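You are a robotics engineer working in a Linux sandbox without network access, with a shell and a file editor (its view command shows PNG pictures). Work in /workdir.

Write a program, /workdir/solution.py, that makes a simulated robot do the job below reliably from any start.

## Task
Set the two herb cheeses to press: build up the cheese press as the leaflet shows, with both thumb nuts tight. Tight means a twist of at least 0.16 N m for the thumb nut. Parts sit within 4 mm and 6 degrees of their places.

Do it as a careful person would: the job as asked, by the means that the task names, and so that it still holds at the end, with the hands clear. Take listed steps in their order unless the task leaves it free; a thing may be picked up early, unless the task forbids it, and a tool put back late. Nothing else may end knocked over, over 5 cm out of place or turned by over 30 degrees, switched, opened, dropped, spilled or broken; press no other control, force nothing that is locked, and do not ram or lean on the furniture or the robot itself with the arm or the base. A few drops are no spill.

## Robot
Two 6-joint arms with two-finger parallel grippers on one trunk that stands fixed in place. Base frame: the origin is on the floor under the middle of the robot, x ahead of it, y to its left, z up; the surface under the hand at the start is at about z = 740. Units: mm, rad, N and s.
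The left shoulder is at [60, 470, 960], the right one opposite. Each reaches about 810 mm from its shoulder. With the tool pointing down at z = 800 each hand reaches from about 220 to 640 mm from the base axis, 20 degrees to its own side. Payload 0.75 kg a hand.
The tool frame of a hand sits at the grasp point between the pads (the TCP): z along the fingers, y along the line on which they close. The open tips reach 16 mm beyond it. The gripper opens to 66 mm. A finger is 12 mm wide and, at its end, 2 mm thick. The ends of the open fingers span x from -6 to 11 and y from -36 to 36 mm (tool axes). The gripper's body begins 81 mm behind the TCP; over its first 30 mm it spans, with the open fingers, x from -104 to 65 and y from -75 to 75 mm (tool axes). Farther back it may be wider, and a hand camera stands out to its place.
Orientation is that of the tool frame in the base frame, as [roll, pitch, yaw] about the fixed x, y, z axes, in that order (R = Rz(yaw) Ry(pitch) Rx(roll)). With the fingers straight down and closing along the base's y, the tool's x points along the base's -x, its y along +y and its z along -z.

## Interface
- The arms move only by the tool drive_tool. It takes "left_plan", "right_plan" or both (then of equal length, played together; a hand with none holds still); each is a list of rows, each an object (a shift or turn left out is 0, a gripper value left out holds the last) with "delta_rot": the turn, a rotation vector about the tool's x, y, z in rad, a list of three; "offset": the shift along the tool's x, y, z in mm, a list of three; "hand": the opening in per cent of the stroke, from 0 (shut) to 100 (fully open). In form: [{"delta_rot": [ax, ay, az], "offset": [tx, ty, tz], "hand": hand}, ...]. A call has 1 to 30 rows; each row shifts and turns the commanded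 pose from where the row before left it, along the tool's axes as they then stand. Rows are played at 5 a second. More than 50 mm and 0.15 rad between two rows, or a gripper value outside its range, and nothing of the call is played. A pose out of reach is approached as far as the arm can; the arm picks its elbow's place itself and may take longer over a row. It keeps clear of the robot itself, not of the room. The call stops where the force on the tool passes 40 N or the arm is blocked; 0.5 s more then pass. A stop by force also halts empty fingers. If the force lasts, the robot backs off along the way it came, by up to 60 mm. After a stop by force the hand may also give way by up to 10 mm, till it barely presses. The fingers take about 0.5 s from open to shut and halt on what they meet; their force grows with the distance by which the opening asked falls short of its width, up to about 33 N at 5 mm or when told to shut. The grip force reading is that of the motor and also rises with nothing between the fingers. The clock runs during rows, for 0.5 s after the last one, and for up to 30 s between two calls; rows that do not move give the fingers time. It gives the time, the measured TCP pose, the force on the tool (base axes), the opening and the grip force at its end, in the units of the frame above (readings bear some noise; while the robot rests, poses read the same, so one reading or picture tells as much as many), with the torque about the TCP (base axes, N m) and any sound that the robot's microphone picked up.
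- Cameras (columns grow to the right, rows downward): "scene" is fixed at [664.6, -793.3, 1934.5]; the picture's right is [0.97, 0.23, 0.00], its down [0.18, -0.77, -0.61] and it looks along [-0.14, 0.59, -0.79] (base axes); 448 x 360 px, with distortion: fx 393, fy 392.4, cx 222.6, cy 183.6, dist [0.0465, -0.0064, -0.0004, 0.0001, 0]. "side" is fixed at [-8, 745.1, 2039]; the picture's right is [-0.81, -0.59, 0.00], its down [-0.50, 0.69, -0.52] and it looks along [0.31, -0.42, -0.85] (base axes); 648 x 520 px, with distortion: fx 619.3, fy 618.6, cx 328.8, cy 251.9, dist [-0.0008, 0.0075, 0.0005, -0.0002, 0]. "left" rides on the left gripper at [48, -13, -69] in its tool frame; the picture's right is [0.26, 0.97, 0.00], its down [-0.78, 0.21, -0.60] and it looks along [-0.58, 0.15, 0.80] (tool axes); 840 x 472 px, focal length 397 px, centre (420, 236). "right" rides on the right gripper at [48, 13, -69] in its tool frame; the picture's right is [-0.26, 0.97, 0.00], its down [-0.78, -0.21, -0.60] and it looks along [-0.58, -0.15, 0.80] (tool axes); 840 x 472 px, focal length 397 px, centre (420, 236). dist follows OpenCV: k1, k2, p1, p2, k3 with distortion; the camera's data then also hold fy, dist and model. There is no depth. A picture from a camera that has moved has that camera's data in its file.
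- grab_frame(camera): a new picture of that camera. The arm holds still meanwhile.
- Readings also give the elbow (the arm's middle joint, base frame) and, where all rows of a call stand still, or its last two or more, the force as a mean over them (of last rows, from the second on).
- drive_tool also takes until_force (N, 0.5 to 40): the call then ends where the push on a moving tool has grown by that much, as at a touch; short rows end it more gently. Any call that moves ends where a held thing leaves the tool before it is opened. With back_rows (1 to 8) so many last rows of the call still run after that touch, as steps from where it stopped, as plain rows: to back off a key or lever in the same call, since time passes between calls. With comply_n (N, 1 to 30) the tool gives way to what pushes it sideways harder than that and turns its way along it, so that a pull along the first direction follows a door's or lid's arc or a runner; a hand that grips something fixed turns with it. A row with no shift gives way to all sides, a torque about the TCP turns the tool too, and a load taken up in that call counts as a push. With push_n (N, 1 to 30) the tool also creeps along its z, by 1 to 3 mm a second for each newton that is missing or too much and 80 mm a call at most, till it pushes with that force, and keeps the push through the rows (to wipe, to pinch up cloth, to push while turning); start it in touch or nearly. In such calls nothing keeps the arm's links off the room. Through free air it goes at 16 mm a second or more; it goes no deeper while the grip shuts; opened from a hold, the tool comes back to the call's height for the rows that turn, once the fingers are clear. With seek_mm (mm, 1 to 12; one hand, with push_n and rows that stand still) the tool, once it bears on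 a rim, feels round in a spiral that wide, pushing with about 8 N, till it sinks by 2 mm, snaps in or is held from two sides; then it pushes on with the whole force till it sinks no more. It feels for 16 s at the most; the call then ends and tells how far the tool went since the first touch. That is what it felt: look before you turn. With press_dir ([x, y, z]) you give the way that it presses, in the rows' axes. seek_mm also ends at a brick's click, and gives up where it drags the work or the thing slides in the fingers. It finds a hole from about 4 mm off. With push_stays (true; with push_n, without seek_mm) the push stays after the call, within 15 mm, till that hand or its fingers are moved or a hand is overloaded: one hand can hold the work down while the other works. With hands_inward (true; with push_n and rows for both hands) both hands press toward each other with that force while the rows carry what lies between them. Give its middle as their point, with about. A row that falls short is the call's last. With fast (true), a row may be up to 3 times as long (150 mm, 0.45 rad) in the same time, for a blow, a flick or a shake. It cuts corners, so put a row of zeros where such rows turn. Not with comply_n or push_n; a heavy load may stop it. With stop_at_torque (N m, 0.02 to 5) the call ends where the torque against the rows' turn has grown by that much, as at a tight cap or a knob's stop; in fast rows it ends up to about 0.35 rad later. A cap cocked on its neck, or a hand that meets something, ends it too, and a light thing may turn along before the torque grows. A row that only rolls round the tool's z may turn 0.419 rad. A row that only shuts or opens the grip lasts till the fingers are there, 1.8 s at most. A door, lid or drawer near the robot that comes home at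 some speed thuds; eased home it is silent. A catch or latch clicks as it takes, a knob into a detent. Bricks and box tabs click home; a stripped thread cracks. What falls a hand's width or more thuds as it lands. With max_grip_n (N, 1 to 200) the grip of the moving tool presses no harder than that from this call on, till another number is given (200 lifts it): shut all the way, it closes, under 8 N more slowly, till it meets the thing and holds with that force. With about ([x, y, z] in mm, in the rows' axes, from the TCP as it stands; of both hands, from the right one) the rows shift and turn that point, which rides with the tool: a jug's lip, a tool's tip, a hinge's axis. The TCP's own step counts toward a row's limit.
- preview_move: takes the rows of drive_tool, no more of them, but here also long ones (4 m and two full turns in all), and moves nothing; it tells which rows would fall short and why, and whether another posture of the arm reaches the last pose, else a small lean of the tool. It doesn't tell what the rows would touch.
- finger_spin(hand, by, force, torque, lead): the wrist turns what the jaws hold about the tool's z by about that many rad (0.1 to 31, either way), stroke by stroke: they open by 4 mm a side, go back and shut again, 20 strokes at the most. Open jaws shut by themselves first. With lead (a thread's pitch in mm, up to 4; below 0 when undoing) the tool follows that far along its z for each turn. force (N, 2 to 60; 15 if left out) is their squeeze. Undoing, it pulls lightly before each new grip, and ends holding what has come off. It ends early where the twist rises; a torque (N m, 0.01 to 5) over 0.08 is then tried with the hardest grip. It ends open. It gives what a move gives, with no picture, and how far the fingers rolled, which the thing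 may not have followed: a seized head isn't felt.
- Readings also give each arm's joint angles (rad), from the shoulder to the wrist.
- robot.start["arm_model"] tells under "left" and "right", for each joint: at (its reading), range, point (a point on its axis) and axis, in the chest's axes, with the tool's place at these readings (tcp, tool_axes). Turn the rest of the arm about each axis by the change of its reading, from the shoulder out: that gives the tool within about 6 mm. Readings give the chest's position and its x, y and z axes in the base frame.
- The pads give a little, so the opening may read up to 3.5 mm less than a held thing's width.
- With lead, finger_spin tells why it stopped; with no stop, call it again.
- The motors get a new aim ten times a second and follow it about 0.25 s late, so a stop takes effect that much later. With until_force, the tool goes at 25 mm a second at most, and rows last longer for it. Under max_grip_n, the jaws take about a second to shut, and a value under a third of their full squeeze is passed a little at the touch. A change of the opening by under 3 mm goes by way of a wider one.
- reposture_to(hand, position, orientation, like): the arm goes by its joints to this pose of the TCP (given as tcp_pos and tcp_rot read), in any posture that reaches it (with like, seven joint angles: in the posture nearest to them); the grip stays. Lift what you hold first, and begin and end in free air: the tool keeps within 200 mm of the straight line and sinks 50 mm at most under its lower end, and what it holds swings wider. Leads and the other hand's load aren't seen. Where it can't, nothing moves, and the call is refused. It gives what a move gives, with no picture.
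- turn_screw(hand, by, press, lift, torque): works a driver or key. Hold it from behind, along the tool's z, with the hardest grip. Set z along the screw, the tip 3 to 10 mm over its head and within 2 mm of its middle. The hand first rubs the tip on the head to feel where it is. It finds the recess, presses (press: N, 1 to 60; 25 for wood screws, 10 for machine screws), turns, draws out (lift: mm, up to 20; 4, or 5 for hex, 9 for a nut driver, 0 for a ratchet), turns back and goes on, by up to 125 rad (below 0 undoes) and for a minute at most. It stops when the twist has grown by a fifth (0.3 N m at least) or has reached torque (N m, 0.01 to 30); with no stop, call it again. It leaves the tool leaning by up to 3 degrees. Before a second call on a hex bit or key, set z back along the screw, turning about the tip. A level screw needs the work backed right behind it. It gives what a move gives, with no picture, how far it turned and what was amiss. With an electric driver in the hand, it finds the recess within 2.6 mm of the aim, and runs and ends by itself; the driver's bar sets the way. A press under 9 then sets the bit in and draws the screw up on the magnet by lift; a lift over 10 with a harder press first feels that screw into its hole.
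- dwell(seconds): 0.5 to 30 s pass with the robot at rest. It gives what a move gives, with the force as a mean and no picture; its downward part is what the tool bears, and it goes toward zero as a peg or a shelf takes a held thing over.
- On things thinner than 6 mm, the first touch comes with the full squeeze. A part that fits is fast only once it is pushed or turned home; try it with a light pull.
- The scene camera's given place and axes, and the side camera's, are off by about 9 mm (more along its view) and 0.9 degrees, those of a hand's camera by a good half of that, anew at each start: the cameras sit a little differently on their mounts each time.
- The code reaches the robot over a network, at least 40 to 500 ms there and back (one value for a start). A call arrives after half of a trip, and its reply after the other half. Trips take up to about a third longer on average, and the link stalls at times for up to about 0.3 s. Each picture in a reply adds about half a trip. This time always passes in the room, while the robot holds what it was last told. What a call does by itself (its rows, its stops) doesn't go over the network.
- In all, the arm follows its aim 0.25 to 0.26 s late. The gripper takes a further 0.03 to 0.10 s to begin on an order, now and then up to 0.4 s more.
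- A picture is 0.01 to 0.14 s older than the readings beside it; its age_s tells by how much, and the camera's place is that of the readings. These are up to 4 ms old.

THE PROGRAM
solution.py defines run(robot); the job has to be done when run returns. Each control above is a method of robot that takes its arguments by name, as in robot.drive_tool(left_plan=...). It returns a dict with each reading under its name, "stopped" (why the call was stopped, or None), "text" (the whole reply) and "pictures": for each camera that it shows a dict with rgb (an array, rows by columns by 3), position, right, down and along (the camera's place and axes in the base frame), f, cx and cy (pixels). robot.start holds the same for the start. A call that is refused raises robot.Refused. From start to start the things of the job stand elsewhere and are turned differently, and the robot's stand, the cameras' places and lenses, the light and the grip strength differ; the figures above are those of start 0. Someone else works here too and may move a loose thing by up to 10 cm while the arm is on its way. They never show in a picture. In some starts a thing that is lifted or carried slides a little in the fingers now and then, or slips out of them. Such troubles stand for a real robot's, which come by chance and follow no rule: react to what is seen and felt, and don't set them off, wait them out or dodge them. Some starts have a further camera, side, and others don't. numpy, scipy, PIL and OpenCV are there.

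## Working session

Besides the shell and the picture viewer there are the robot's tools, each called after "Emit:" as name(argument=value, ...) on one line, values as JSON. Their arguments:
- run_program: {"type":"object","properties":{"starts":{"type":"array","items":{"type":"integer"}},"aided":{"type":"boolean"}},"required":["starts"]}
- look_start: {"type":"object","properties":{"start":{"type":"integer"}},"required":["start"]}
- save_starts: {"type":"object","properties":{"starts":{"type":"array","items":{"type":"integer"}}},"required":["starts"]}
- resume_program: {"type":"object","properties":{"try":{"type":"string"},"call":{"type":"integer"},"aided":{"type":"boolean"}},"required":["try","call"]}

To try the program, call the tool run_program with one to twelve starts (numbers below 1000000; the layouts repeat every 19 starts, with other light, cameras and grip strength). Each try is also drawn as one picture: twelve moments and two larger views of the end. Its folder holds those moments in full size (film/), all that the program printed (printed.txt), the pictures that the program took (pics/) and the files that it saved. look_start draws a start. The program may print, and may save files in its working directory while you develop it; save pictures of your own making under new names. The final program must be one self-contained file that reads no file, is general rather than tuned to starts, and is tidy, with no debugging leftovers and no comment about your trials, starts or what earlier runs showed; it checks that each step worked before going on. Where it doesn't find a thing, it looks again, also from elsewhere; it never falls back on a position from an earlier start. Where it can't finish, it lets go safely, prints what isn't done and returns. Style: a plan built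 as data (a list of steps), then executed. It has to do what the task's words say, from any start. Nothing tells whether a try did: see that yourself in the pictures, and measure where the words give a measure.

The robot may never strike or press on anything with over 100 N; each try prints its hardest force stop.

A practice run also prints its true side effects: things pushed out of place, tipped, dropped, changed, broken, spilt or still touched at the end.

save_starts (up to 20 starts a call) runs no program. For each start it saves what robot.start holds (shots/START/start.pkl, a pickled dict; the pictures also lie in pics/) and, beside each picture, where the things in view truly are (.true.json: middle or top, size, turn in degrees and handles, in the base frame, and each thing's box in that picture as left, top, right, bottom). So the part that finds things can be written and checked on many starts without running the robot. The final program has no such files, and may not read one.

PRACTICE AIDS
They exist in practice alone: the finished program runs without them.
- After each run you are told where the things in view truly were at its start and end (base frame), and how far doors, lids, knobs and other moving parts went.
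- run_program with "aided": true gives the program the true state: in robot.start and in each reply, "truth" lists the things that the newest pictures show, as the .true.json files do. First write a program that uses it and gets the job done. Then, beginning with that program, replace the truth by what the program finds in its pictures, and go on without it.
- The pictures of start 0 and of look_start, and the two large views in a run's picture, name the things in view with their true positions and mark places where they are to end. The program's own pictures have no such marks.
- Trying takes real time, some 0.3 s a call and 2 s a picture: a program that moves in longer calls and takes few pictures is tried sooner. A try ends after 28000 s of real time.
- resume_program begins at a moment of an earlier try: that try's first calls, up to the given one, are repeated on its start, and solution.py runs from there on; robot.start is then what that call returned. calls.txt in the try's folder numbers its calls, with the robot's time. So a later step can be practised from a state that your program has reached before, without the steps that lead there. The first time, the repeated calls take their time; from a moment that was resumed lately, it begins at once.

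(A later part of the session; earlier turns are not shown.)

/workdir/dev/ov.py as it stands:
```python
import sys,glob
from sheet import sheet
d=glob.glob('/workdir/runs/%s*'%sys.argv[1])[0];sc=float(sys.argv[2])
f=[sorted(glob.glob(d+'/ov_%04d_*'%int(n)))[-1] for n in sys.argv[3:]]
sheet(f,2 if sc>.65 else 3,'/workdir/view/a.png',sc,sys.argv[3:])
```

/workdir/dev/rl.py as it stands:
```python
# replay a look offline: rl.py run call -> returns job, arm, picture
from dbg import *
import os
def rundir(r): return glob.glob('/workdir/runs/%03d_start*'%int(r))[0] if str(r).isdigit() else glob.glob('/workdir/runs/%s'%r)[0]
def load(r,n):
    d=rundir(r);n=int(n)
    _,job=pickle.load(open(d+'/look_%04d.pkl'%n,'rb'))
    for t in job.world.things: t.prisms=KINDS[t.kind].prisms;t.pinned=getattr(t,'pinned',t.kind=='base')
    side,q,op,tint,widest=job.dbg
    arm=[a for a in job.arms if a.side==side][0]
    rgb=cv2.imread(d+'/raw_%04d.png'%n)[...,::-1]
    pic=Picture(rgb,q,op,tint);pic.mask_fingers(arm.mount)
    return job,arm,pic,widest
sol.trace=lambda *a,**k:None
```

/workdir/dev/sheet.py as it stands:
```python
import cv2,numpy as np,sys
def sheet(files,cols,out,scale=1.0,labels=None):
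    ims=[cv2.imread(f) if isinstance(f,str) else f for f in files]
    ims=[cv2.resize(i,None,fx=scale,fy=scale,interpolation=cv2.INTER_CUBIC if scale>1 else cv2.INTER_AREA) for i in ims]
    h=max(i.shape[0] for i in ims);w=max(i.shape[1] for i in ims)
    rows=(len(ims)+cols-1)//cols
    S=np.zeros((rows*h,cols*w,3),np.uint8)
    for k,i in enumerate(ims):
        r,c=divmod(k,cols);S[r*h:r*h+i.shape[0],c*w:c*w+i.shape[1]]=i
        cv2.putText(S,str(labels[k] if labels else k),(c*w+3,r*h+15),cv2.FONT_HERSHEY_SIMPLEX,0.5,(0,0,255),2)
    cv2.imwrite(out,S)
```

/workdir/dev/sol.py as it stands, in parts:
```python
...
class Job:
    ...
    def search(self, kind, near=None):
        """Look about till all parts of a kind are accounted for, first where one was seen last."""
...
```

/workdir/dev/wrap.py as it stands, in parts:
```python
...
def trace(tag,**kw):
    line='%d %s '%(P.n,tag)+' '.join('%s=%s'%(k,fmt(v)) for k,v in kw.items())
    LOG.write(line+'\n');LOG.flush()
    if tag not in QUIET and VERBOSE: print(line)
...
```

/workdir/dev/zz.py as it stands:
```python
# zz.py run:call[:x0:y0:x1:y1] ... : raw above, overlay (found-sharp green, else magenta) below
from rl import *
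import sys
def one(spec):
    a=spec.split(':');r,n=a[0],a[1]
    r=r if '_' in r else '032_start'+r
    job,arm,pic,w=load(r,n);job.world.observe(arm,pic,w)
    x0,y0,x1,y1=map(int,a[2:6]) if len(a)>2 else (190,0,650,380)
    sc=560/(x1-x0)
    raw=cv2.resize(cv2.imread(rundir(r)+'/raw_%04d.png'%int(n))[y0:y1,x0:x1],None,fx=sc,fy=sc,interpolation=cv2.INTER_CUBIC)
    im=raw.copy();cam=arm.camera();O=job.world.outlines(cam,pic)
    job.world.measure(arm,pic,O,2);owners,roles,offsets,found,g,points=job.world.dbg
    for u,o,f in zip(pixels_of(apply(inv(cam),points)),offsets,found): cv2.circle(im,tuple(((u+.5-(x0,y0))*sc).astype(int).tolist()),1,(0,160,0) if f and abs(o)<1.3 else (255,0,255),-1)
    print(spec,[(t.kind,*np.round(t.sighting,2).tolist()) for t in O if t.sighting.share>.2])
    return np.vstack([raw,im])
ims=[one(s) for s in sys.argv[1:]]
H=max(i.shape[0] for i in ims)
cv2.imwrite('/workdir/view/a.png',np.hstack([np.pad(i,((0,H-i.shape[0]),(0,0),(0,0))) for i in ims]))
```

```bash
cd /workdir/runs; for s in 2; do echo == $s; grep -v -E " (lower|lift|wring|stroke|down|shut) " 032_start$s/trace.txt | awk '/fit the bar/{f=1} f' | head -90 | cut -c1-190; done
```

```text
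== 2
439 step name=fit the bar t=767.20 cpu=101.83 wall=767.44
439 plan arm=right cost=4.12 direct=True tilt=12.00 at=[631.71 -357.65 739.97]
445 hover sighting=(0.59 0.89 1.00 0.61) moved=[0.22 0.31 -0.00]
450 hover sighting=(0.55 0.87 1.00 0.60) moved=[0.00 0.00 0.00]
450 SETBACK why=the bar is not where it was
450 plan arm=right cost=3.72 direct=True tilt=0.00 at=[634.67 -417.84 740.00]
453 hover sighting=(0.55 0.42 0.58 0.36) moved=[0.69 0.01 0.00]
455 SETBACK why=the bar is not where it was
455 plan arm=right cost=4.30 direct=True tilt=12.00 at=[631.74 -357.73 740.00]
458 hover sighting=(0.58 0.92 1.00 0.62) moved=[0.11 0.32 0.00]
464 hover sighting=(0.56 0.93 1.00 0.58) moved=[0.00 0.00 0.00]
464 SETBACK why=the bar is not where it was
464 plan arm=right cost=3.86 direct=True tilt=0.00 at=[635.46 -412.59 740.01]
467 hover sighting=(0.56 0.49 0.60 0.36) moved=[-0.26 -0.08 0.00]
475 hover sighting=(0.57 0.42 0.60 0.37) moved=[0.09 0.05 -0.00]
486 truth kind=bar err=[-54.21 -1.54 0.74] yaw=-0.23 tilt=(1.00 1.05) inhand=[57.15 0.33 8.79] base=True
486 held sighting=(0.48 0.47 0.59 0.55) at=[2.91 -0.01 16.77] axis=[0.00 -0.00 -1.00] press=(0.79 0.78 0.99 0.66)
493 truth kind=bar err=[-52.80 -2.72 1.13] yaw=0.49 tilt=(0.00 0.29) inhand=[57.26 0.31 8.07] base=True
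493 held sighting=(0.51 0.45 0.57 0.56) at=[4.40 -0.02 17.05] axis=[-0.00 -0.00 -1.00] press=(0.72 0.77 0.97 0.69)
505 jiggle force=[-0.60 -2.60 -0.80]
510 jiggle force=[-1.10 -2.60 -0.30]
512 jiggle force=[1.10 -1.90 3.30]
514 jiggle force=[0.60 -0.90 3.20]
516 truth kind=bar err=[-48.58 -1.30 21.93] yaw=0.47 tilt=(24.00 24.04) inhand=[50.08 1.01 -16.01] base=True
516 held sighting=(0.43 0.60 0.66 0.66) at=[5.59 0.17 14.49] axis=[-0.43 0.01 -0.90] press=(0.48 0.44 0.91 0.50)
525 jiggle force=[3.90 2.30 6.90]
526 jiggle force=[3.30 -0.80 9.10]
527 truth kind=bar err=[-49.73 -0.10 21.52] yaw=0.25 tilt=(24.00 3.36) inhand=[33.73 1.50 -33.71] base=True
527 held sighting=(0.48 0.39 0.30 0.04) at=[2.39 0.57 15.06] axis=[-0.43 -0.03 -0.90] press=(0.70 0.06 0.23 0.08)
531 jiggle force=[-0.10 0.10 -0.20]
535 truth kind=bar err=[-48.78 -0.14 21.37] yaw=-0.51 tilt=(24.00 1.58) inhand=[33.91 1.88 -33.84] base=True
535 held sighting=(0.45 0.22 0.26 0.03) at=[3.09 0.63 14.22] axis=[-0.42 -0.04 -0.91] press=(0.70 0.09 0.24 0.10)
535 placed short=22.89 error=[4.85 -2.94 23.38] tilt=1.58
538 truth kind=bar err=[-47.22 -0.93 22.37] yaw=0.73 tilt=(25.00 0.76) inhand=[33.87 0.90 -33.79] base=True
538 held sighting=(0.48 0.33 0.26 0.05) at=[3.53 0.56 13.54] axis=[-0.41 -0.03 -0.91] press=(0.31 0.04 0.29 0.00)
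538 SETBACK why=the bar has turned too far in the fingers
540 truth kind=bar err=[-20.46 -35.15 37.04] yaw=3.90 tilt=(43.00 45.36) inhand=[38.54 1.18 -30.05] base=True
540 held sighting=(0.39 0.44 0.73 0.63) at=[4.38 1.42 13.27] axis=[-0.72 0.00 -0.69] press=(0.19 0.48 0.35 0.23)
548 set short=-2.61 level=False
550 SOUND l=heard: thud
578 plan arm=right cost=8.18 direct=True tilt=22.00 at=[243.30 -332.50 740.00]
581 hover sighting=(0.56 0.91 1.00 0.93) moved=[0.26 -0.19 0.01]
587 hover sighting=(0.50 0.91 1.00 0.97) moved=[-0.34 -0.37 0.02]
599 truth kind=bar err=[-5.08 -0.01 3.08] yaw=0.18 tilt=(35.00 35.24) inhand=[12.47 -0.44 27.25] base=True
599 held sighting=(0.22 0.81 1.00 0.84) at=[9.35 -0.27 36.36] axis=[0.84 -0.00 -0.55] press=(0.69 0.69 0.95 0.62)
599 SETBACK why=the bar has turned too far in the fingers
601 truth kind=bar err=[-5.61 -0.45 2.88] yaw=-0.28 tilt=(16.00 15.64) inhand=[17.27 0.28 21.74] base=True
601 held sighting=(0.21 0.93 1.00 1.00) at=[16.46 -0.27 32.85] axis=[0.61 0.02 -0.79] press=(0.17 0.71 0.42 0.42)
608 set short=-2.74 level=False
613 plan arm=right cost=6.76 direct=True tilt=22.00 at=[377.51 59.21 740.10]
616 hover sighting=(0.62 0.87 1.00 0.97) moved=[0.24 -0.16 0.05]
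623 hover sighting=(0.38 0.87 1.00 0.96) moved=[-0.03 0.03 0.04]
634 truth kind=bar err=[-1.78 0.26 0.31] yaw=0.53 tilt=(1.00 1.21) inhand=[0.95 -0.34 10.05] base=True
634 held sighting=(0.23 0.90 1.00 0.92) at=[-0.59 0.04 18.39] axis=[0.38 -0.01 -0.92] press=(0.78 0.67 0.89 0.54)
642 truth kind=bar err=[-0.76 0.83 0.67] yaw=-0.36 tilt=(1.00 0.35) inhand=[2.07 -0.85 10.03] base=True
642 held sighting=(0.24 0.77 1.00 0.88) at=[-0.56 0.07 18.30] axis=[0.38 -0.01 -0.92] press=(0.92 0.62 0.85 0.47)
654 jiggle force=[0.00 -2.70 -0.60]
656 jiggle force=[0.20 0.10 1.30]
658 jiggle force=[-1.60 -0.30 4.10]
660 jiggle force=[-2.00 -2.80 7.70]
661 jiggle force=[0.10 -0.90 2.80]
664 truth kind=bar err=[-2.10 0.04 0.39] yaw=0.21 tilt=(1.00 1.06) inhand=[0.95 -0.12 9.26] base=True
664 held sighting=(0.23 0.79 1.00 0.70) at=[-0.51 0.04 17.75] axis=[0.41 -0.01 -0.91] press=(0.83 0.71 0.88 0.55)
664 placed short=-0.49 error=[1.96 -0.06 0.36] tilt=1.06
672 seat seated=(1.34 0.90 1.00 0.78) amiss=(1.34 0.90 1.00 0.79) error=[1.30 0.20 -0.16] tilt=0.53
672 step name=fit the first spring t=1168.40 cpu=152.92 wall=1167.65
672 plan arm=right cost=3.78 direct=True tilt=0.00 at=[315.87 -210.15 740.22]
675 hover sighting=(1.00 0.69 1.00 1.00) moved=[-0.20 -0.37 0.00]
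682 hover sighting=(1.00 0.80 1.00 1.00) moved=[-0.22 -0.06 0.01]
695 truth kind=spring err=[-0.29 0.15 0.06] yaw=0.00 tilt=(0.00 0.63) inhand=[3.51 0.41 7.67] base=True
695 held sighting=(0.55 0.86 1.00 1.00) at=[3.37 0.01 25.73] axis=[0.01 0.00 -1.00] press=(3.01 0.69 0.94 0.67)
701 truth kind=spring err=[-0.76 0.05 -1.18] yaw=0.00 tilt=(1.00 0.37) inhand=[3.97 0.82 8.71] base=True
701 held sighting=(0.55 0.84 1.00 1.00) at=[3.50 0.05 25.52] axis=[0.01 0.00 -1.00] press=(2.76 0.65 0.92 0.61)
716 truth kind=spring err=[-0.16 0.38 -0.98] yaw=0.00 tilt=(0.00 0.89) inhand=[3.49 0.48 8.30] base=True
716 held sighting=(0.20 0.94 0.94 0.94) at=[3.48 0.07 25.32] axis=[0.02 0.00 -1.00] press=(2.36 0.52 0.87 0.50)
716 placed short=-2.69 error=[1.28 -0.31 -2.28] tilt=0.89
723 seat seated=(1.78 0.51 0.85 0.77) amiss=(1.38 0.84 0.89 0.89) error=[1.41 -0.19 -3.57] tilt=4.69
723 SETBACK why=the spring sits askew
723 plan arm=right cost=5.40 direct=True tilt=22.00 at=[638.96 -177.80 739.97]
726 hover sighting=(1.00 0.81 1.00 1.00) moved=[0.00 0.09 -0.00]
732 hover sighting=(1.00 0.84 1.00 1.00) moved=[-0.39 -0.05 -0.01]
746 truth kind=spring err=[-0.66 -0.27 1.02] yaw=0.00 tilt=(0.00 0.40) inhand=[-0.59 0.40 6.37] base=True
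746 held sighting=(0.64 0.87 0.94 0.94) at=[5.85 0.12 24.28] axis=[-0.36 -0.01 -0.93] press=(1.94 0.45 0.83 0.35)
752 truth kind=spring err=[-1.01 0.07 0.34] yaw=0.00 tilt=(1.00 0.17) inhand=[-0.45 0.87 7.04] base=True
752 held sighting=(0.63 0.89 0.94 0.94) at=[5.86 0.13 24.28] axis=[-0.36 -0.01 -0.93] press=(2.31 0.41 0.81 0.36)
761 jiggle force=[-0.10 -0.90 6.10]
762 truth kind=spring err=[-1.38 -0.85 0.30] yaw=0.00 tilt=(2.00 0.68) inhand=[0.44 0.76 6.47] base=True
762 held sighting=(0.53 0.76 0.96 0.76) at=[6.11 0.05 23.94] axis=[-0.38 -0.01 -0.93] press=(2.48 0.48 0.80 0.36)
773 jiggle force=[0.00 -2.80 6.70]
774 truth kind=spring err=[-1.29 0.09 0.39] yaw=0.00 tilt=(2.00 1.12) inhand=[-0.18 1.16 6.37] base=True
```

```bash
cd /workdir/runs; for s in 12; do echo == $s; grep -v -E " (lower|lift|wring|stroke|down|shut) " 032_start$s/trace.txt | awk '/fit the grid/{f=1} f' | head -100 | cut -c1-170; done
```

```text
== 12
133 step name=fit the grid t=283.00 cpu=43.49 wall=304.84
133 plan arm=left cost=6.63 direct=False tilt=22.00 at=[648.97 232.55 739.88]
138 hover sighting=(0.53 0.74 1.00 0.57) moved=[-0.79 0.08 0.02]
144 hover sighting=(0.63 0.55 1.00 0.53) moved=[0.78 0.19 -0.01]
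157 truth kind=grid err=[2.54 3.48 -0.05] yaw=0.27 tilt=(1.00 0.63) inhand=[1.19 3.93 11.18] base=True
157 held sighting=(0.25 0.55 1.00 0.63) at=[5.78 -0.08 27.59] axis=[-0.37 0.00 -0.93] press=(0.23 0.54 0.31 0.03)
164 set short=0.71 level=True
169 plan arm=right cost=4.58 direct=True tilt=22.00 at=[320.48 -92.98 740.55]
175 hover sighting=(0.75 0.78 0.99 0.75) moved=[0.23 -1.38 0.39]
180 hover sighting=(0.65 0.72 0.99 0.71) moved=[-0.13 0.49 0.03]
194 truth kind=grid err=[-0.07 5.59 -1.24] yaw=0.46 tilt=(1.00 0.85) inhand=[2.64 -5.54 16.19] base=True
194 held sighting=(0.38 0.70 1.00 0.72) at=[-3.42 0.01 30.76] axis=[0.38 0.00 -0.93] press=(0.29 0.50 0.81 0.53)
199 truth kind=grid err=[-1.24 5.01 -0.54] yaw=0.36 tilt=(0.00 0.60) inhand=[1.69 -4.96 15.12] base=True
199 held sighting=(0.39 0.71 1.00 0.71) at=[-3.41 0.02 30.83] axis=[0.38 0.00 -0.93] press=(0.56 0.29 0.75 0.26)
208 jiggle force=[-0.80 -1.70 3.60]
210 truth kind=grid err=[-0.59 5.46 0.28] yaw=0.76 tilt=(3.00 1.08) inhand=[2.64 -5.60 14.64] base=True
210 held sighting=(0.33 0.59 0.85 0.56) at=[-3.41 -0.23 30.76] axis=[0.38 0.01 -0.93] press=(0.66 0.26 0.81 0.12)
210 placed short=4.16 error=[5.63 -1.27 4.50] tilt=1.08
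213 truth kind=grid err=[-0.79 1.51 -0.51] yaw=0.27 tilt=(1.00 0.75) inhand=[2.13 -1.50 15.03] base=True
213 held sighting=(0.38 0.76 1.00 0.72) at=[-3.36 -0.22 30.60] axis=[0.37 0.02 -0.93] press=(0.27 0.77 0.98 0.95)
218 truth kind=grid err=[-0.64 1.18 -0.56] yaw=-0.00 tilt=(0.00 0.43) inhand=[2.21 -1.12 15.10] base=True
218 held sighting=(0.38 0.72 1.00 0.71) at=[-3.39 -0.16 30.58] axis=[0.38 0.01 -0.93] press=(0.57 0.68 0.99 0.63)
224 jiggle force=[1.60 1.60 3.30]
226 truth kind=grid err=[-0.23 0.72 -0.06] yaw=0.30 tilt=(3.00 2.90) inhand=[2.94 -0.52 14.60] base=True
226 held sighting=(0.39 0.62 1.00 0.70) at=[-3.52 0.76 30.25] axis=[0.39 -0.03 -0.92] press=(0.66 0.36 0.84 0.40)
226 placed short=14.64 error=[-0.68 -1.47 14.88] tilt=2.90
229 truth kind=grid err=[-0.51 1.30 -0.97] yaw=0.14 tilt=(1.00 1.40) inhand=[2.24 -1.21 15.50] base=True
229 held sighting=(0.39 0.63 0.99 0.73) at=[-3.54 0.23 30.41] axis=[0.39 -0.01 -0.92] press=(0.26 0.74 0.98 0.93)
232 truth kind=grid err=[-0.27 0.81 -0.93] yaw=-0.02 tilt=(0.00 0.59) inhand=[2.41 -0.76 15.52] base=True
232 held sighting=(0.39 0.63 0.99 0.73) at=[-3.54 0.18 30.44] axis=[0.38 -0.01 -0.92] press=(0.58 0.65 0.99 0.62)
241 jiggle force=[1.60 1.90 4.40]
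244 truth kind=grid err=[-0.63 0.97 0.61] yaw=-0.04 tilt=(2.00 1.16) inhand=[2.35 -0.79 15.07] base=True
244 held sighting=(0.39 0.63 0.93 0.54) at=[-4.03 0.63 31.47] axis=[0.39 -0.03 -0.92] press=(0.70 0.45 0.77 0.41)
244 placed short=15.27 error=[-0.42 -0.07 14.15] tilt=1.16
247 truth kind=grid err=[-0.07 1.61 -0.84] yaw=0.32 tilt=(1.00 1.05) inhand=[2.66 -1.49 15.38] base=True
247 held sighting=(0.38 0.67 1.00 0.72) at=[-3.73 0.25 30.17] axis=[0.40 -0.01 -0.92] press=(0.27 0.71 0.96 0.89)
251 truth kind=grid err=[0.02 1.28 -0.24] yaw=0.02 tilt=(1.00 0.68) inhand=[2.93 -1.20 14.83] base=True
251 held sighting=(0.38 0.74 0.99 0.70) at=[-3.76 0.19 30.17] axis=[0.40 -0.01 -0.92] press=(0.47 0.65 0.99 0.75)
259 jiggle force=[-0.60 -0.50 0.10]
262 truth kind=grid err=[-0.51 1.28 -0.30] yaw=0.52 tilt=(3.00 1.13) inhand=[2.63 -1.45 14.13] base=True
262 held sighting=(0.32 0.59 0.90 0.55) at=[-3.62 -0.09 29.58] axis=[0.40 -0.00 -0.92] press=(0.65 0.42 0.82 0.40)
262 placed short=4.34 error=[4.83 -0.15 5.13] tilt=1.13
263 SETBACK why=the grid does not go into its place
266 truth kind=grid err=[0.51 0.19 -1.29] yaw=-0.01 tilt=(2.00 2.29) inhand=[2.09 0.17 15.40] base=True
266 held sighting=(0.38 0.62 1.00 0.74) at=[-3.81 -0.17 29.95] axis=[0.40 0.01 -0.92] press=(0.02 0.50 0.83 0.50)
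273 set short=1.59 level=True
278 plan arm=right cost=4.63 direct=True tilt=22.00 at=[350.64 -88.69 741.07]
281 hover sighting=(0.75 0.81 1.00 0.75) moved=[-0.04 -0.12 0.13]
287 hover sighting=(0.64 0.74 0.99 0.66) moved=[-0.11 0.15 0.04]
300 truth kind=grid err=[-0.28 1.23 -0.91] yaw=0.23 tilt=(1.00 1.17) inhand=[3.40 -1.18 16.45] base=True
300 held sighting=(0.37 0.67 1.00 0.73) at=[-2.52 -0.01 31.41] axis=[0.38 0.00 -0.92] press=(0.34 0.76 0.86 0.85)
304 truth kind=grid err=[-0.69 0.81 -0.01] yaw=0.38 tilt=(1.00 1.13) inhand=[3.23 -0.75 15.51] base=True
304 held sighting=(0.37 0.72 1.00 0.72) at=[-2.56 0.01 31.50] axis=[0.38 0.00 -0.93] press=(0.59 0.52 0.95 0.60)
311 jiggle force=[0.50 0.50 0.30]
314 truth kind=grid err=[-0.60 1.48 -0.19] yaw=0.44 tilt=(1.00 0.28) inhand=[3.34 -1.45 15.57] base=True
314 held sighting=(0.37 0.76 0.99 0.72) at=[-2.53 0.02 31.33] axis=[0.38 0.00 -0.92] press=(0.53 0.58 0.87 0.54)
314 placed short=17.77 error=[1.54 -1.00 18.05] tilt=0.28
317 truth kind=grid err=[-0.40 0.50 -1.01] yaw=0.14 tilt=(0.00 0.56) inhand=[3.18 -0.49 16.42] base=True
317 held sighting=(0.38 0.68 1.00 0.71) at=[-2.52 -0.01 31.37] axis=[0.38 0.00 -0.93] press=(0.26 0.74 0.98 0.96)
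321 truth kind=grid err=[-0.51 1.02 -0.57] yaw=0.55 tilt=(0.00 0.50) inhand=[3.25 -1.01 16.03] base=True
321 held sighting=(0.37 0.72 1.00 0.72) at=[-2.51 -0.00 31.43] axis=[0.38 0.00 -0.93] press=(0.57 0.48 0.99 0.61)
327 jiggle force=[-0.20 -0.90 -0.30]
329 truth kind=grid err=[-0.75 1.20 -0.17] yaw=0.06 tilt=(2.00 1.06) inhand=[3.27 -1.20 15.44] base=True
329 held sighting=(0.38 0.75 1.00 0.72) at=[-2.42 0.00 31.29] axis=[0.38 0.00 -0.93] press=(0.39 0.71 1.00 0.72)
329 placed short=17.57 error=[3.82 -4.45 18.10] tilt=1.06
332 truth kind=grid err=[-0.13 0.95 -1.60] yaw=-0.40 tilt=(0.00 0.30) inhand=[3.23 -0.90 17.08] base=True
332 held sighting=(0.38 0.74 1.00 0.72) at=[-2.46 0.00 31.39] axis=[0.38 0.00 -0.93] press=(0.27 0.64 0.98 0.96)
336 truth kind=grid err=[0.22 1.07 -0.73] yaw=0.25 tilt=(0.00 0.23) inhand=[3.87 -1.01 16.47] base=True
336 held sighting=(0.37 0.72 1.00 0.72) at=[-2.47 0.02 31.46] axis=[0.38 0.00 -0.93] press=(0.46 0.65 0.98 0.75)
343 jiggle force=[-1.10 -1.00 2.40]
345 truth kind=grid err=[-0.34 1.28 -0.51] yaw=0.32 tilt=(2.00 1.04) inhand=[3.54 -1.22 15.91] base=True
345 held sighting=(0.38 0.72 1.00 0.72) at=[-2.39 0.05 31.29] axis=[0.38 0.00 -0.93] press=(0.40 0.71 1.00 0.73)
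345 placed short=18.34 error=[3.74 -5.00 18.42] tilt=1.04
348 truth kind=grid err=[-0.45 0.44 -0.94] yaw=-0.31 tilt=(0.00 0.41) inhand=[3.19 -0.39 16.28] base=True
348 held sighting=(0.38 0.68 1.00 0.72) at=[-2.44 0.01 31.33] axis=[0.38 0.00 -0.93] press=(0.26 0.81 0.98 0.96)
353 truth kind=grid err=[-0.78 0.98 -0.23] yaw=-0.14 tilt=(0.00 0.29) inhand=[3.17 -0.95 15.59] base=True
353 held sighting=(0.37 0.78 1.00 0.72) at=[-2.44 0.02 31.41] axis=[0.38 0.00 -0.93] press=(0.55 0.68 0.99 0.62)
358 jiggle force=[0.00 -1.50 1.00]
360 truth kind=grid err=[-0.32 1.13 -0.82] yaw=0.66 tilt=(3.00 2.04) inhand=[3.54 -1.11 16.16] base=True
360 held sighting=(0.39 0.70 1.00 0.73) at=[-1.90 0.03 31.42] axis=[0.36 -0.00 -0.93] press=(0.43 0.46 0.92 0.69)
360 placed short=16.54 error=[-0.35 -7.33 16.79] tilt=2.04
361 SETBACK why=the grid does not go into its place
364 truth kind=grid err=[1.48 0.63 -0.80] yaw=-0.19 tilt=(1.00 0.86) inhand=[2.51 0.68 15.63] base=True
364 held sighting=(0.38 0.65 1.00 0.72) at=[-1.86 0.02 31.33] axis=[0.36 0.00 -0.93] press=(0.00 0.00 0.00 0.00)
372 set short=1.36 level=True
377 plan arm=right cost=4.77 direct=True tilt=22.00 at=[351.87 -87.47 740.98]
380 hover sighting=(0.75 0.77 0.99 0.75) moved=[0.17 0.19 0.09]
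386 hover sighting=(0.63 0.81 1.00 0.68) moved=[-0.29 -0.06 -0.03]
399 truth kind=grid err=[5.48 1.00 -0.71] yaw=0.10 tilt=(1.00 0.96) inhand=[6.53 -0.92 23.11] base=True
399 held sighting=(0.39 0.80 1.00 0.72) at=[-4.43 -0.13 36.28] axis=[0.36 0.01 -0.93] press=(0.22 0.46 0.37 0.28)
403 truth kind=grid err=[5.35 1.79 -0.49] yaw=0.52 tilt=(0.00 0.43) inhand=[6.53 -1.80 22.80] base=True
403 held sighting=(0.39 0.73 1.00 0.73) at=[-4.43 -0.16 36.32] axis=[0.36 0.01 -0.93] press=(0.58 0.36 0.67 0.30)
408 jiggle force=[-0.70 -3.10 2.30]
410 truth kind=grid err=[5.14 2.05 -0.62] yaw=-0.14 tilt=(1.00 0.83) inhand=[6.42 -1.94 22.74] base=True
410 held sighting=(0.39 0.66 1.00 0.73) at=[-4.25 -0.01 36.11] axis=[0.36 0.00 -0.93] press=(0.51 0.30 0.56 0.26)
410 placed short=17.22 error=[-0.04 -5.44 17.58] tilt=0.83
413 truth kind=grid err=[0.67 0.98 -1.19] yaw=-0.23 tilt=(0.00 0.35) inhand=[1.88 -0.97 21.67] base=True
413 held sighting=(0.39 0.72 1.00 0.72) at=[-4.34 -0.13 36.23] axis=[0.35 0.01 -0.94] press=(0.28 0.39 0.56 0.56)
418 truth kind=grid err=[-0.31 1.74 -0.81] yaw=-0.12 tilt=(0.00 0.28) inhand=[1.10 -1.75 21.02] base=True
418 held sighting=(0.39 0.76 1.00 0.73) at=[-4.32 -0.14 36.30] axis=[0.35 0.01 -0.94] press=(0.61 0.70 0.95 0.59)
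```

```bash
cd /workdir/dev; OMP_NUM_THREADS=1 python zz.py 2:450:0:0:840:472 2:723:200:0:640:300 2:721:200:0:640:300
```

```text
2:450:0:0:840:472 [('bar', 0.54, 0.69, 1.0, 0.58)]
2:723:200:0:640:300 [('base', 0.42, 0.94, 0.99, 0.99), ('tray', 0.38, 0.71, 0.98, 0.02), ('follower', 0.2, 0.77, 1.0, 0.68), ('bar', 0.35, 0.76, 0.89, 0.67), ('spring', 0.91, 0.53, 0.97, 0.97)]
2:721:200:0:640:300 [('spring', 0.92, 0.91, 1.0, 1.0), ('base', 0.7, 0.72, 0.96, 0.96), ('tray', 0.43, 0.78, 1.0, 0.02), ('grid', 0.38, 0.6, 0.93, 0.93), ('mould', 0.32, 0.55, 0.96, 0.83), ('follower', 0.28, 0.6, 1.0, 0.66), ('slate', 0.35, 0.83, 1.0, 1.0), ('bar', 0.38, 0.54, 0.89, 0.63), ('spring', 0.88, 0.43, 0.68, 0.49)]
```

View /workdir/view/a.png

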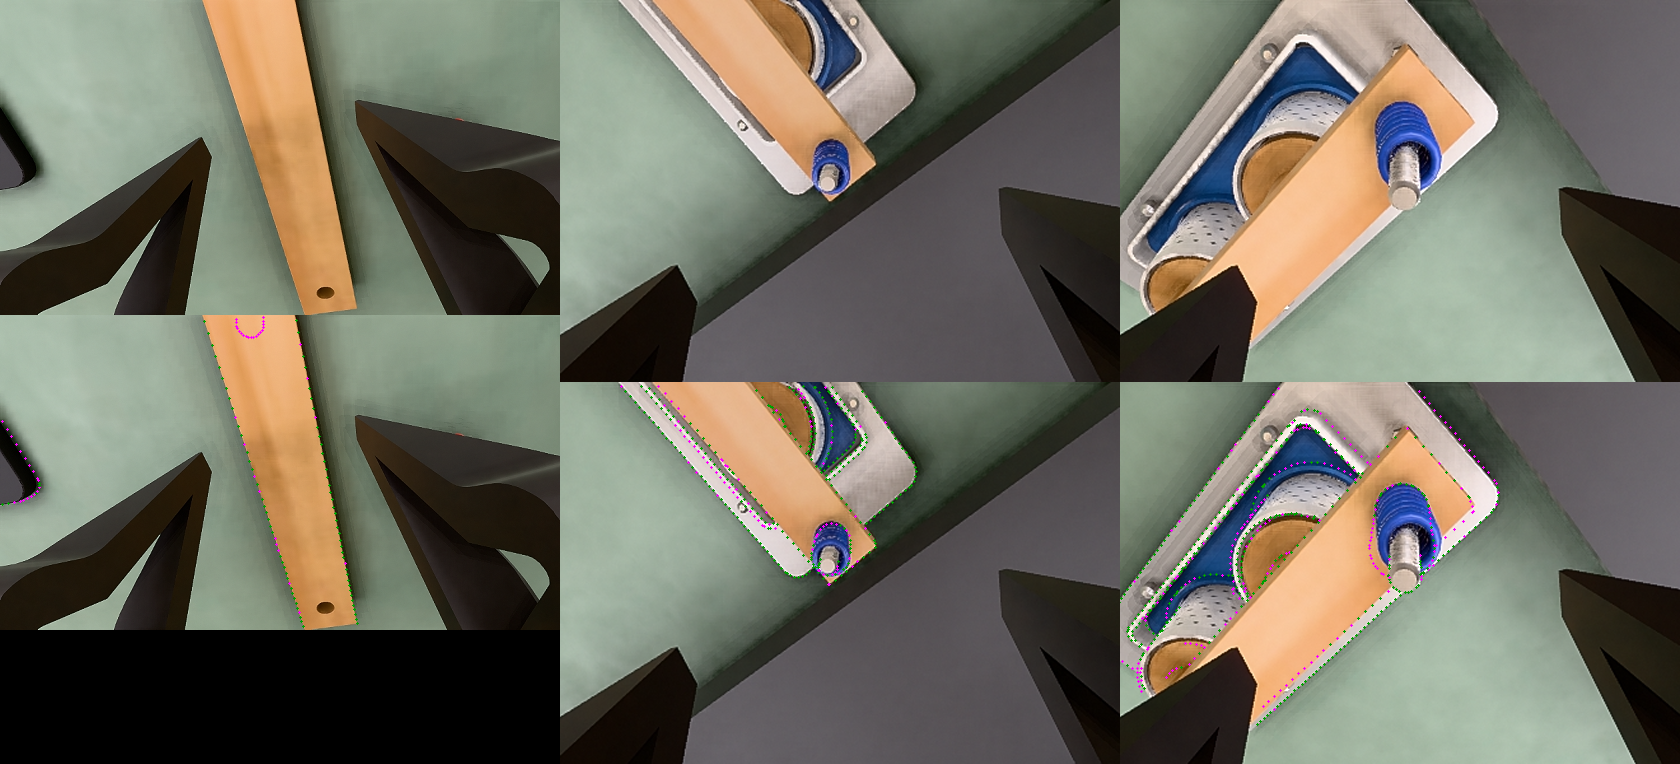

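```bash
cd /workdir/runs; python - <<'E'
import pickle,glob,numpy as np
def show(s,ns,kinds):
    for n in ns:
        T=pickle.load(open('032_start%d/tr_%04d.pkl'%(s,n),'rb'))
        print(s,n,[(t['name'],*t['centre'],t.get('yaw'),t.get('tilt')) for t in T if t['name'].split()[-1] in kinds])
show(2,[672,701,716,721,723],('bar','spring'))
show(12,[133,194,210,226,244,262,304,314,329,345,360],('base','tray','grid'))
E
awk '$1>=304 && $1<=346' 032_start12/trace.txt | grep -E "lower|jiggle|placed" | cut -c1-120
```

```text
2 672 [('pressing bar', 322.0, -69.0, 860.0, 2.0, 0), ('press spring', 304.0, -210.0, 758.0, 123.0, 0), ('press spring', 627.0, -177.0, 758.0, -103.0, 0)]
2 701 [('pressing bar', 322.0, -69.0, 860.0, 2.0, 0), ('press spring', 217.0, -73.0, 946.0, 144.0, 1), ('press spring', 627.0, -177.0, 758.0, -103.0, 0)]
2 716 [('pressing bar', 322.0, -68.0, 864.0, 2.0, 5), ('press spring', 218.0, -73.0, 882.0, 144.0, 0), ('press spring', 627.0, -177.0, 758.0, -103.0, 0)]
2 721 [('pressing bar', 322.0, -68.0, 864.0, 2.0, 5), ('press spring', 216.0, -73.0, 882.0, 144.0, 5), ('press spring', 627.0, -177.0, 758.0, -103.0, 0)]
2 723 [('pressing bar', 322.0, -68.0, 864.0, 2.0, 5), ('press spring', 216.0, -73.0, 882.0, 144.0, 5), ('press spring', 627.0, -177.0, 758.0, -103.0, 0)]
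12 133 [('cheese press base', 499.0, -37.0, 830.0, -88.0, 0), ('whey tray', 500.0, -28.0, 769.0, -88.0, 3), ('draining grid', 644.0, 235.0, 757.0, 170.0, 0)]
12 194 [('cheese press base', 499.0, -37.0, 830.0, -88.0, 0), ('whey tray', 500.0, -28.0, 769.0, -88.0, 3), ('draining grid', 498.0, -28.0, 829.0, -88.0, 1)]
12 210 [('cheese press base', 499.0, -37.0, 830.0, -88.0, 0), ('whey tray', 500.0, -22.0, 769.0, -88.0, 3), ('draining grid', 502.0, -24.0, 779.0, -88.0, 3)]
12 226 [('cheese press base', 499.0, -37.0, 830.0, -88.0, 0), ('whey tray', 502.0, -29.0, 770.0, -90.0, 4), ('draining grid', 503.0, -34.0, 789.0, -89.0, 3)]
12 244 [('cheese press base', 499.0, -37.0, 830.0, -88.0, 0), ('whey tray', 500.0, -30.0, 769.0, -88.0, 3), ('draining grid', 501.0, -34.0, 789.0, -89.0, 2)]
12 262 [('cheese press base', 499.0, -37.0, 830.0, -88.0, 0), ('whey tray', 500.0, -28.0, 769.0, -88.0, 3), ('draining grid', 501.0, -29.0, 779.0, -88.0, 3)]
12 304 [('cheese press base', 499.0, -37.0, 830.0, -88.0, 0), ('whey tray', 498.0, -37.0, 764.0, -88.0, 0), ('draining grid', 499.0, -36.0, 798.0, -89.0, 1)]
12 314 [('cheese press base', 499.0, -37.0, 830.0, -88.0, 0), ('whey tray', 498.0, -37.0, 764.0, -88.0, 0), ('draining grid', 501.0, -32.0, 792.0, -89.0, 1)]
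12 329 [('cheese press base', 499.0, -37.0, 830.0, -88.0, 0), ('whey tray', 498.0, -37.0, 764.0, -88.0, 0), ('draining grid', 504.0, -30.0, 792.0, -89.0, 2)]
12 345 [('cheese press base', 499.0, -37.0, 830.0, -88.0, 0), ('whey tray', 498.0, -36.0, 764.0, -88.0, 0), ('draining grid', 505.0, -30.0, 792.0, -89.0, 2)]
12 360 [('cheese press base', 499.0, -37.0, 830.0, -88.0, 0), ('whey tray', 498.0, -36.0, 764.0, -88.0, 0), ('draining grid', 507.0, -34.0, 790.0, -89.0, 3)]
304 lower height=23.86 astray=2.44 force=[-3.60 -4.80 -0.40]
305 lower height=24.73 astray=2.48 force=[0.10 -0.10 0.20]
306 lower height=20.13 astray=0.41 force=[1.70 2.00 -0.40]
307 lower height=19.71 astray=0.79 force=[0.70 1.40 0.20]
308 lower height=19.19 astray=2.47 force=[0.80 0.30 0.60]
309 lower height=17.98 astray=1.97 force=[-0.80 -1.90 3.00]
310 lower height=17.92 astray=1.77 force=[-2.90 -2.80 4.80]
311 jiggle force=[0.50 0.50 0.30]
311 lower height=18.08 astray=3.37 force=[0.50 0.50 0.30]
312 lower height=17.83 astray=2.30 force=[-1.40 -2.20 2.70]
313 lower height=17.77 astray=2.14 force=[0.00 -0.20 3.80]
314 placed short=17.77 error=[1.54 -1.00 18.05] tilt=0.28
317 lower height=24.88 astray=1.54 force=[0.00 0.90 0.40]
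318 lower height=8.49 astray=2.64 force=[-0.10 1.30 -0.60]
319 lower height=3.76 astray=1.13 force=[0.60 0.20 -0.60]
320 lower height=-2.55 astray=2.03 force=[2.10 1.30 0.30]
321 lower height=24.45 astray=2.75 force=[2.10 1.30 0.30]
322 lower height=23.44 astray=3.35 force=[-3.30 -5.00 0.40]
323 lower height=20.22 astray=1.33 force=[-3.60 -5.10 -0.70]
324 lower height=20.16 astray=2.64 force=[-0.20 0.60 0.10]
325 lower height=18.17 astray=2.40 force=[0.10 1.30 0.40]
326 lower height=17.88 astray=2.72 force=[1.50 2.90 8.30]
327 jiggle force=[-0.20 -0.90 -0.30]
327 lower height=18.63 astray=8.07 force=[-0.20 -0.90 -0.30]
328 lower height=17.57 astray=6.29 force=[5.80 4.10 4.90]
329 placed short=17.57 error=[3.82 -4.45 18.10] tilt=1.06
332 lower height=23.49 astray=1.50 force=[0.10 0.10 -0.40]
333 lower height=9.33 astray=1.16 force=[0.00 1.10 0.60]
334 lower height=3.76 astray=1.72 force=[0.00 1.20 0.10]
335 lower height=0.56 astray=1.90 force=[-0.40 -0.60 0.90]
336 lower height=27.62 astray=1.42 force=[-0.40 -0.60 0.90]
337 lower height=24.86 astray=1.33 force=[-0.50 -0.60 0.10]
338 lower height=21.18 astray=2.65 force=[-2.30 -3.00 -0.10]
339 lower height=18.70 astray=2.34 force=[-3.40 -5.00 1.30]
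340 lower height=18.11 astray=1.38 force=[-4.00 -4.60 3.10]
341 lower height=18.06 astray=4.03 force=[-0.10 1.40 2.80]
342 lower height=17.93 astray=4.25 force=[0.00 2.40 6.70]
343 jiggle force=[-1.10 -1.00 2.40]
343 lower height=18.16 astray=8.10 force=[-1.10 -1.00 2.40]
344 lower height=18.34 astray=6.65 force=[3.90 2.00 5.50]
345 placed short=18.34 error=[3.74 -5.00 18.42] tilt=1.04
```

```bash
cd /workdir/runs; grep -v -E " (lift|wring|stroke|down|shut) " 032_start12/trace.txt | awk '$1>=100 && $1<=133' | cut -c1-170; python - <<'E'
import glob,re,collections
S=collections.defaultdict(list)
for d in sorted(glob.glob('032*'))+sorted(glob.glob('031*')):
    name=None;seq=''
    for l in open(d+'/trace.txt'):
        w=l.split()
        if w[1]=='step':
            if seq: S[name].append(seq)
            seq='';name=re.search('name=(.*) t=',l).group(1).split()[-1]
        if w[1]=='jiggle': seq+='j'
        if w[1]=='placed': seq+='[%d]'%round(float(w[2][6:]))
for k,v in S.items(): print(k,' '.join(v))
E
```

```text
100 lower height=15.44 astray=3.96 force=[0.10 0.10 2.00]
101 lower height=12.03 astray=1.21 force=[-0.20 -0.20 0.50]
102 lower height=5.07 astray=4.07 force=[-1.70 -3.60 0.80]
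103 lower height=1.44 astray=1.86 force=[-1.70 -3.20 1.70]
104 lower height=-0.07 astray=1.58 force=[-1.60 -3.40 1.20]
109 truth kind=tray err=[0.90 5.06 0.75] yaw=0.13 tilt=(1.00 0.48) inhand=[-3.33 -44.69 12.22] base=True
109 held sighting=(0.14 0.51 1.00 0.52) at=[4.01 -43.69 22.71] axis=[-0.21 0.01 -0.98] press=(0.10 0.89 1.00 1.00)
109 lower height=30.00 astray=3.15 force=[0.50 0.70 -0.10]
110 lower height=12.43 astray=1.07 force=[0.00 0.10 0.60]
111 lower height=3.97 astray=0.79 force=[1.10 0.30 0.70]
112 lower height=1.24 astray=1.39 force=[0.70 0.40 -0.10]
113 lower height=-2.26 astray=2.36 force=[-0.40 -0.70 0.60]
114 truth kind=tray err=[0.58 4.55 1.19] yaw=0.12 tilt=(1.00 0.46) inhand=[-2.90 -44.43 11.86] base=True
114 held sighting=(0.14 0.66 1.00 0.52) at=[4.05 -43.81 22.89] axis=[-0.21 0.01 -0.98] press=(0.07 0.86 1.00 0.43)
114 lower height=18.56 astray=2.28 force=[-0.40 -0.70 0.60]
115 lower height=13.42 astray=3.11 force=[-5.20 -3.50 -0.80]
116 lower height=10.32 astray=2.10 force=[-4.50 -4.10 -1.60]
117 lower height=8.85 astray=1.20 force=[-4.30 -3.20 2.10]
118 lower height=7.78 astray=2.87 force=[-4.60 -3.90 4.40]
119 jiggle force=[-1.50 -2.80 1.60]
119 lower height=6.65 astray=4.42 force=[-1.50 -2.80 1.60]
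120 lower height=3.62 astray=5.25 force=[4.70 3.80 3.80]
121 lower height=2.57 astray=2.61 force=[2.40 2.30 3.40]
122 lower height=2.75 astray=1.44 force=[-3.30 -3.40 3.30]
123 lower height=2.50 astray=1.13 force=[-4.80 -5.30 8.00]
124 jiggle force=[-4.00 -3.40 2.50]
124 lower height=3.03 astray=2.20 force=[-4.00 -3.40 2.50]
125 lower height=2.60 astray=2.78 force=[-7.40 -6.10 7.70]
126 truth kind=tray err=[0.64 5.61 2.04] yaw=0.31 tilt=(3.00 3.18) inhand=[-3.58 -44.52 10.02] base=True
126 held sighting=(0.14 0.68 1.00 0.50) at=[3.99 -44.03 21.74] axis=[-0.15 0.03 -0.99] press=(0.06 0.92 1.00 0.31)
126 placed short=2.60 error=[2.26 -0.89 3.73] tilt=3.18
133 seat seated=(1.52 0.36 0.94 0.11) amiss=(1.51 0.35 0.93 0.10) error=[3.90 -3.94 -1.61] tilt=3.84
133 step name=fit the grid t=283.00 cpu=43.49 wall=304.84
133 plan arm=left cost=6.63 direct=False tilt=22.00 at=[648.97 232.55 739.88]
tray j[8]j[8][-1] jj[3] [-1] j[2] j[0]j[2]j[2]j[-1]j[-1] j[0][-2] [0] [-2] [1] [-1] [-2] [6][3][8][6][3][-1] [7][-2]
grid j[2] j[4]j[15]j[15]j[4]j[18]j[18]j[18]j[17]j[17]j[18]j[18]j[18]j[17]jjj[-1] [1] [1] [1] [0] jjj[5][1] [0] [0] [0] j[13][0] [2] [2][1]
mould [0] [0] [1] [0] [0] [-2] j[-1] [0] [0] [0] [0] [0] [2][0] j[14]j[5][-1] [-1] [-2] [0] [-1] [0] [-2][-1][-1][0] [1] [0] [0] [0] [1]
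cheese [-1] [-1] [0] [-1] [-1] [-1] [0] [-1] [0] [-1] [0] [0] [-1] [0] [-1] [-1] [-4] [-1] [0]
follower [-1] [-1] [0] [0] [-2] [-1] [-1] [-1] [2] [0] [0] [-2] [-1] [0] [0] [-1] [2]
bar jjjj[0] j[-1] [0] jjjjjjj[23]jjjjj[0] [-1] jjj[4] [5][4][2][45][49][47][0]
spring [-1] [-2] [-3] [-1] [-3] [-3] [-3] [-2] [-2]
washer [-3] [-3] [-3] [-3] [-2] [-4] [-3] [1]
nut [0] [1] [1] [0] [1] [1] [1] [0]
```

```bash
cd /workdir/dev; grep -v -E " (lift|lower) " ../runs/032_start12/trace.txt | awk '$1<=106' | cut -c1-150; python ov.py 032_start12 0.62 96 102 109 114 131 133 2>&1 | tail -1; ls ../runs/032_start12/ov_01[0-3]* ../runs/032_start12/ov_00[89]*
```

```text
48 step name=fit the tray t=142.40 cpu=29.24 wall=157.86
48 plan arm=left cost=2.51 direct=False tilt=0.00 at=[329.82 239.30 740.41]
53 hover sighting=(0.53 0.61 0.99 0.99) moved=[-0.38 1.05 -0.06]
59 hover sighting=(0.44 0.68 1.00 1.00) moved=[-0.21 -0.38 -0.01]
67 down short=-0.56
68 shut opening=2.20
71 truth kind=tray err=[1.19 3.16 -0.35] yaw=0.26 tilt=(0.00 0.08) inhand=[5.30 40.27 16.77] base=True
71 held sighting=(0.13 0.68 1.00 1.00) at=[4.07 43.42 27.41] axis=[0.00 -0.00 -1.00] press=(0.00 0.00 0.00 0.00)
79 set short=0.59 level=True
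84 plan arm=right cost=5.78 direct=True tilt=12.00 at=[321.44 -62.15 740.40]
90 hover sighting=(0.53 0.67 1.00 1.00) moved=[0.38 -1.64 -0.20]
96 hover sighting=(0.46 0.67 0.99 0.99) moved=[0.59 0.02 -0.25]
104 down short=-0.07
105 shut opening=2.10
IndexError: list index out of range
../runs/032_start12/ov_0084_023.jpg
../runs/032_start12/ov_0090_024.jpg
../runs/032_start12/ov_0096_025.jpg
../runs/032_start12/ov_0109_026.jpg
../runs/032_start12/ov_0114_027.jpg
../runs/032_start12/ov_0126_028.jpg
../runs/032_start12/ov_0131_029.jpg
../runs/032_start12/ov_0133_030.jpg
../runs/032_start12/ov_0138_031.jpg
```

```bash
cd /workdir/dev; python ov.py 032_start12 0.64 90 96 109 114 131 133
```

```text
(no output)
```

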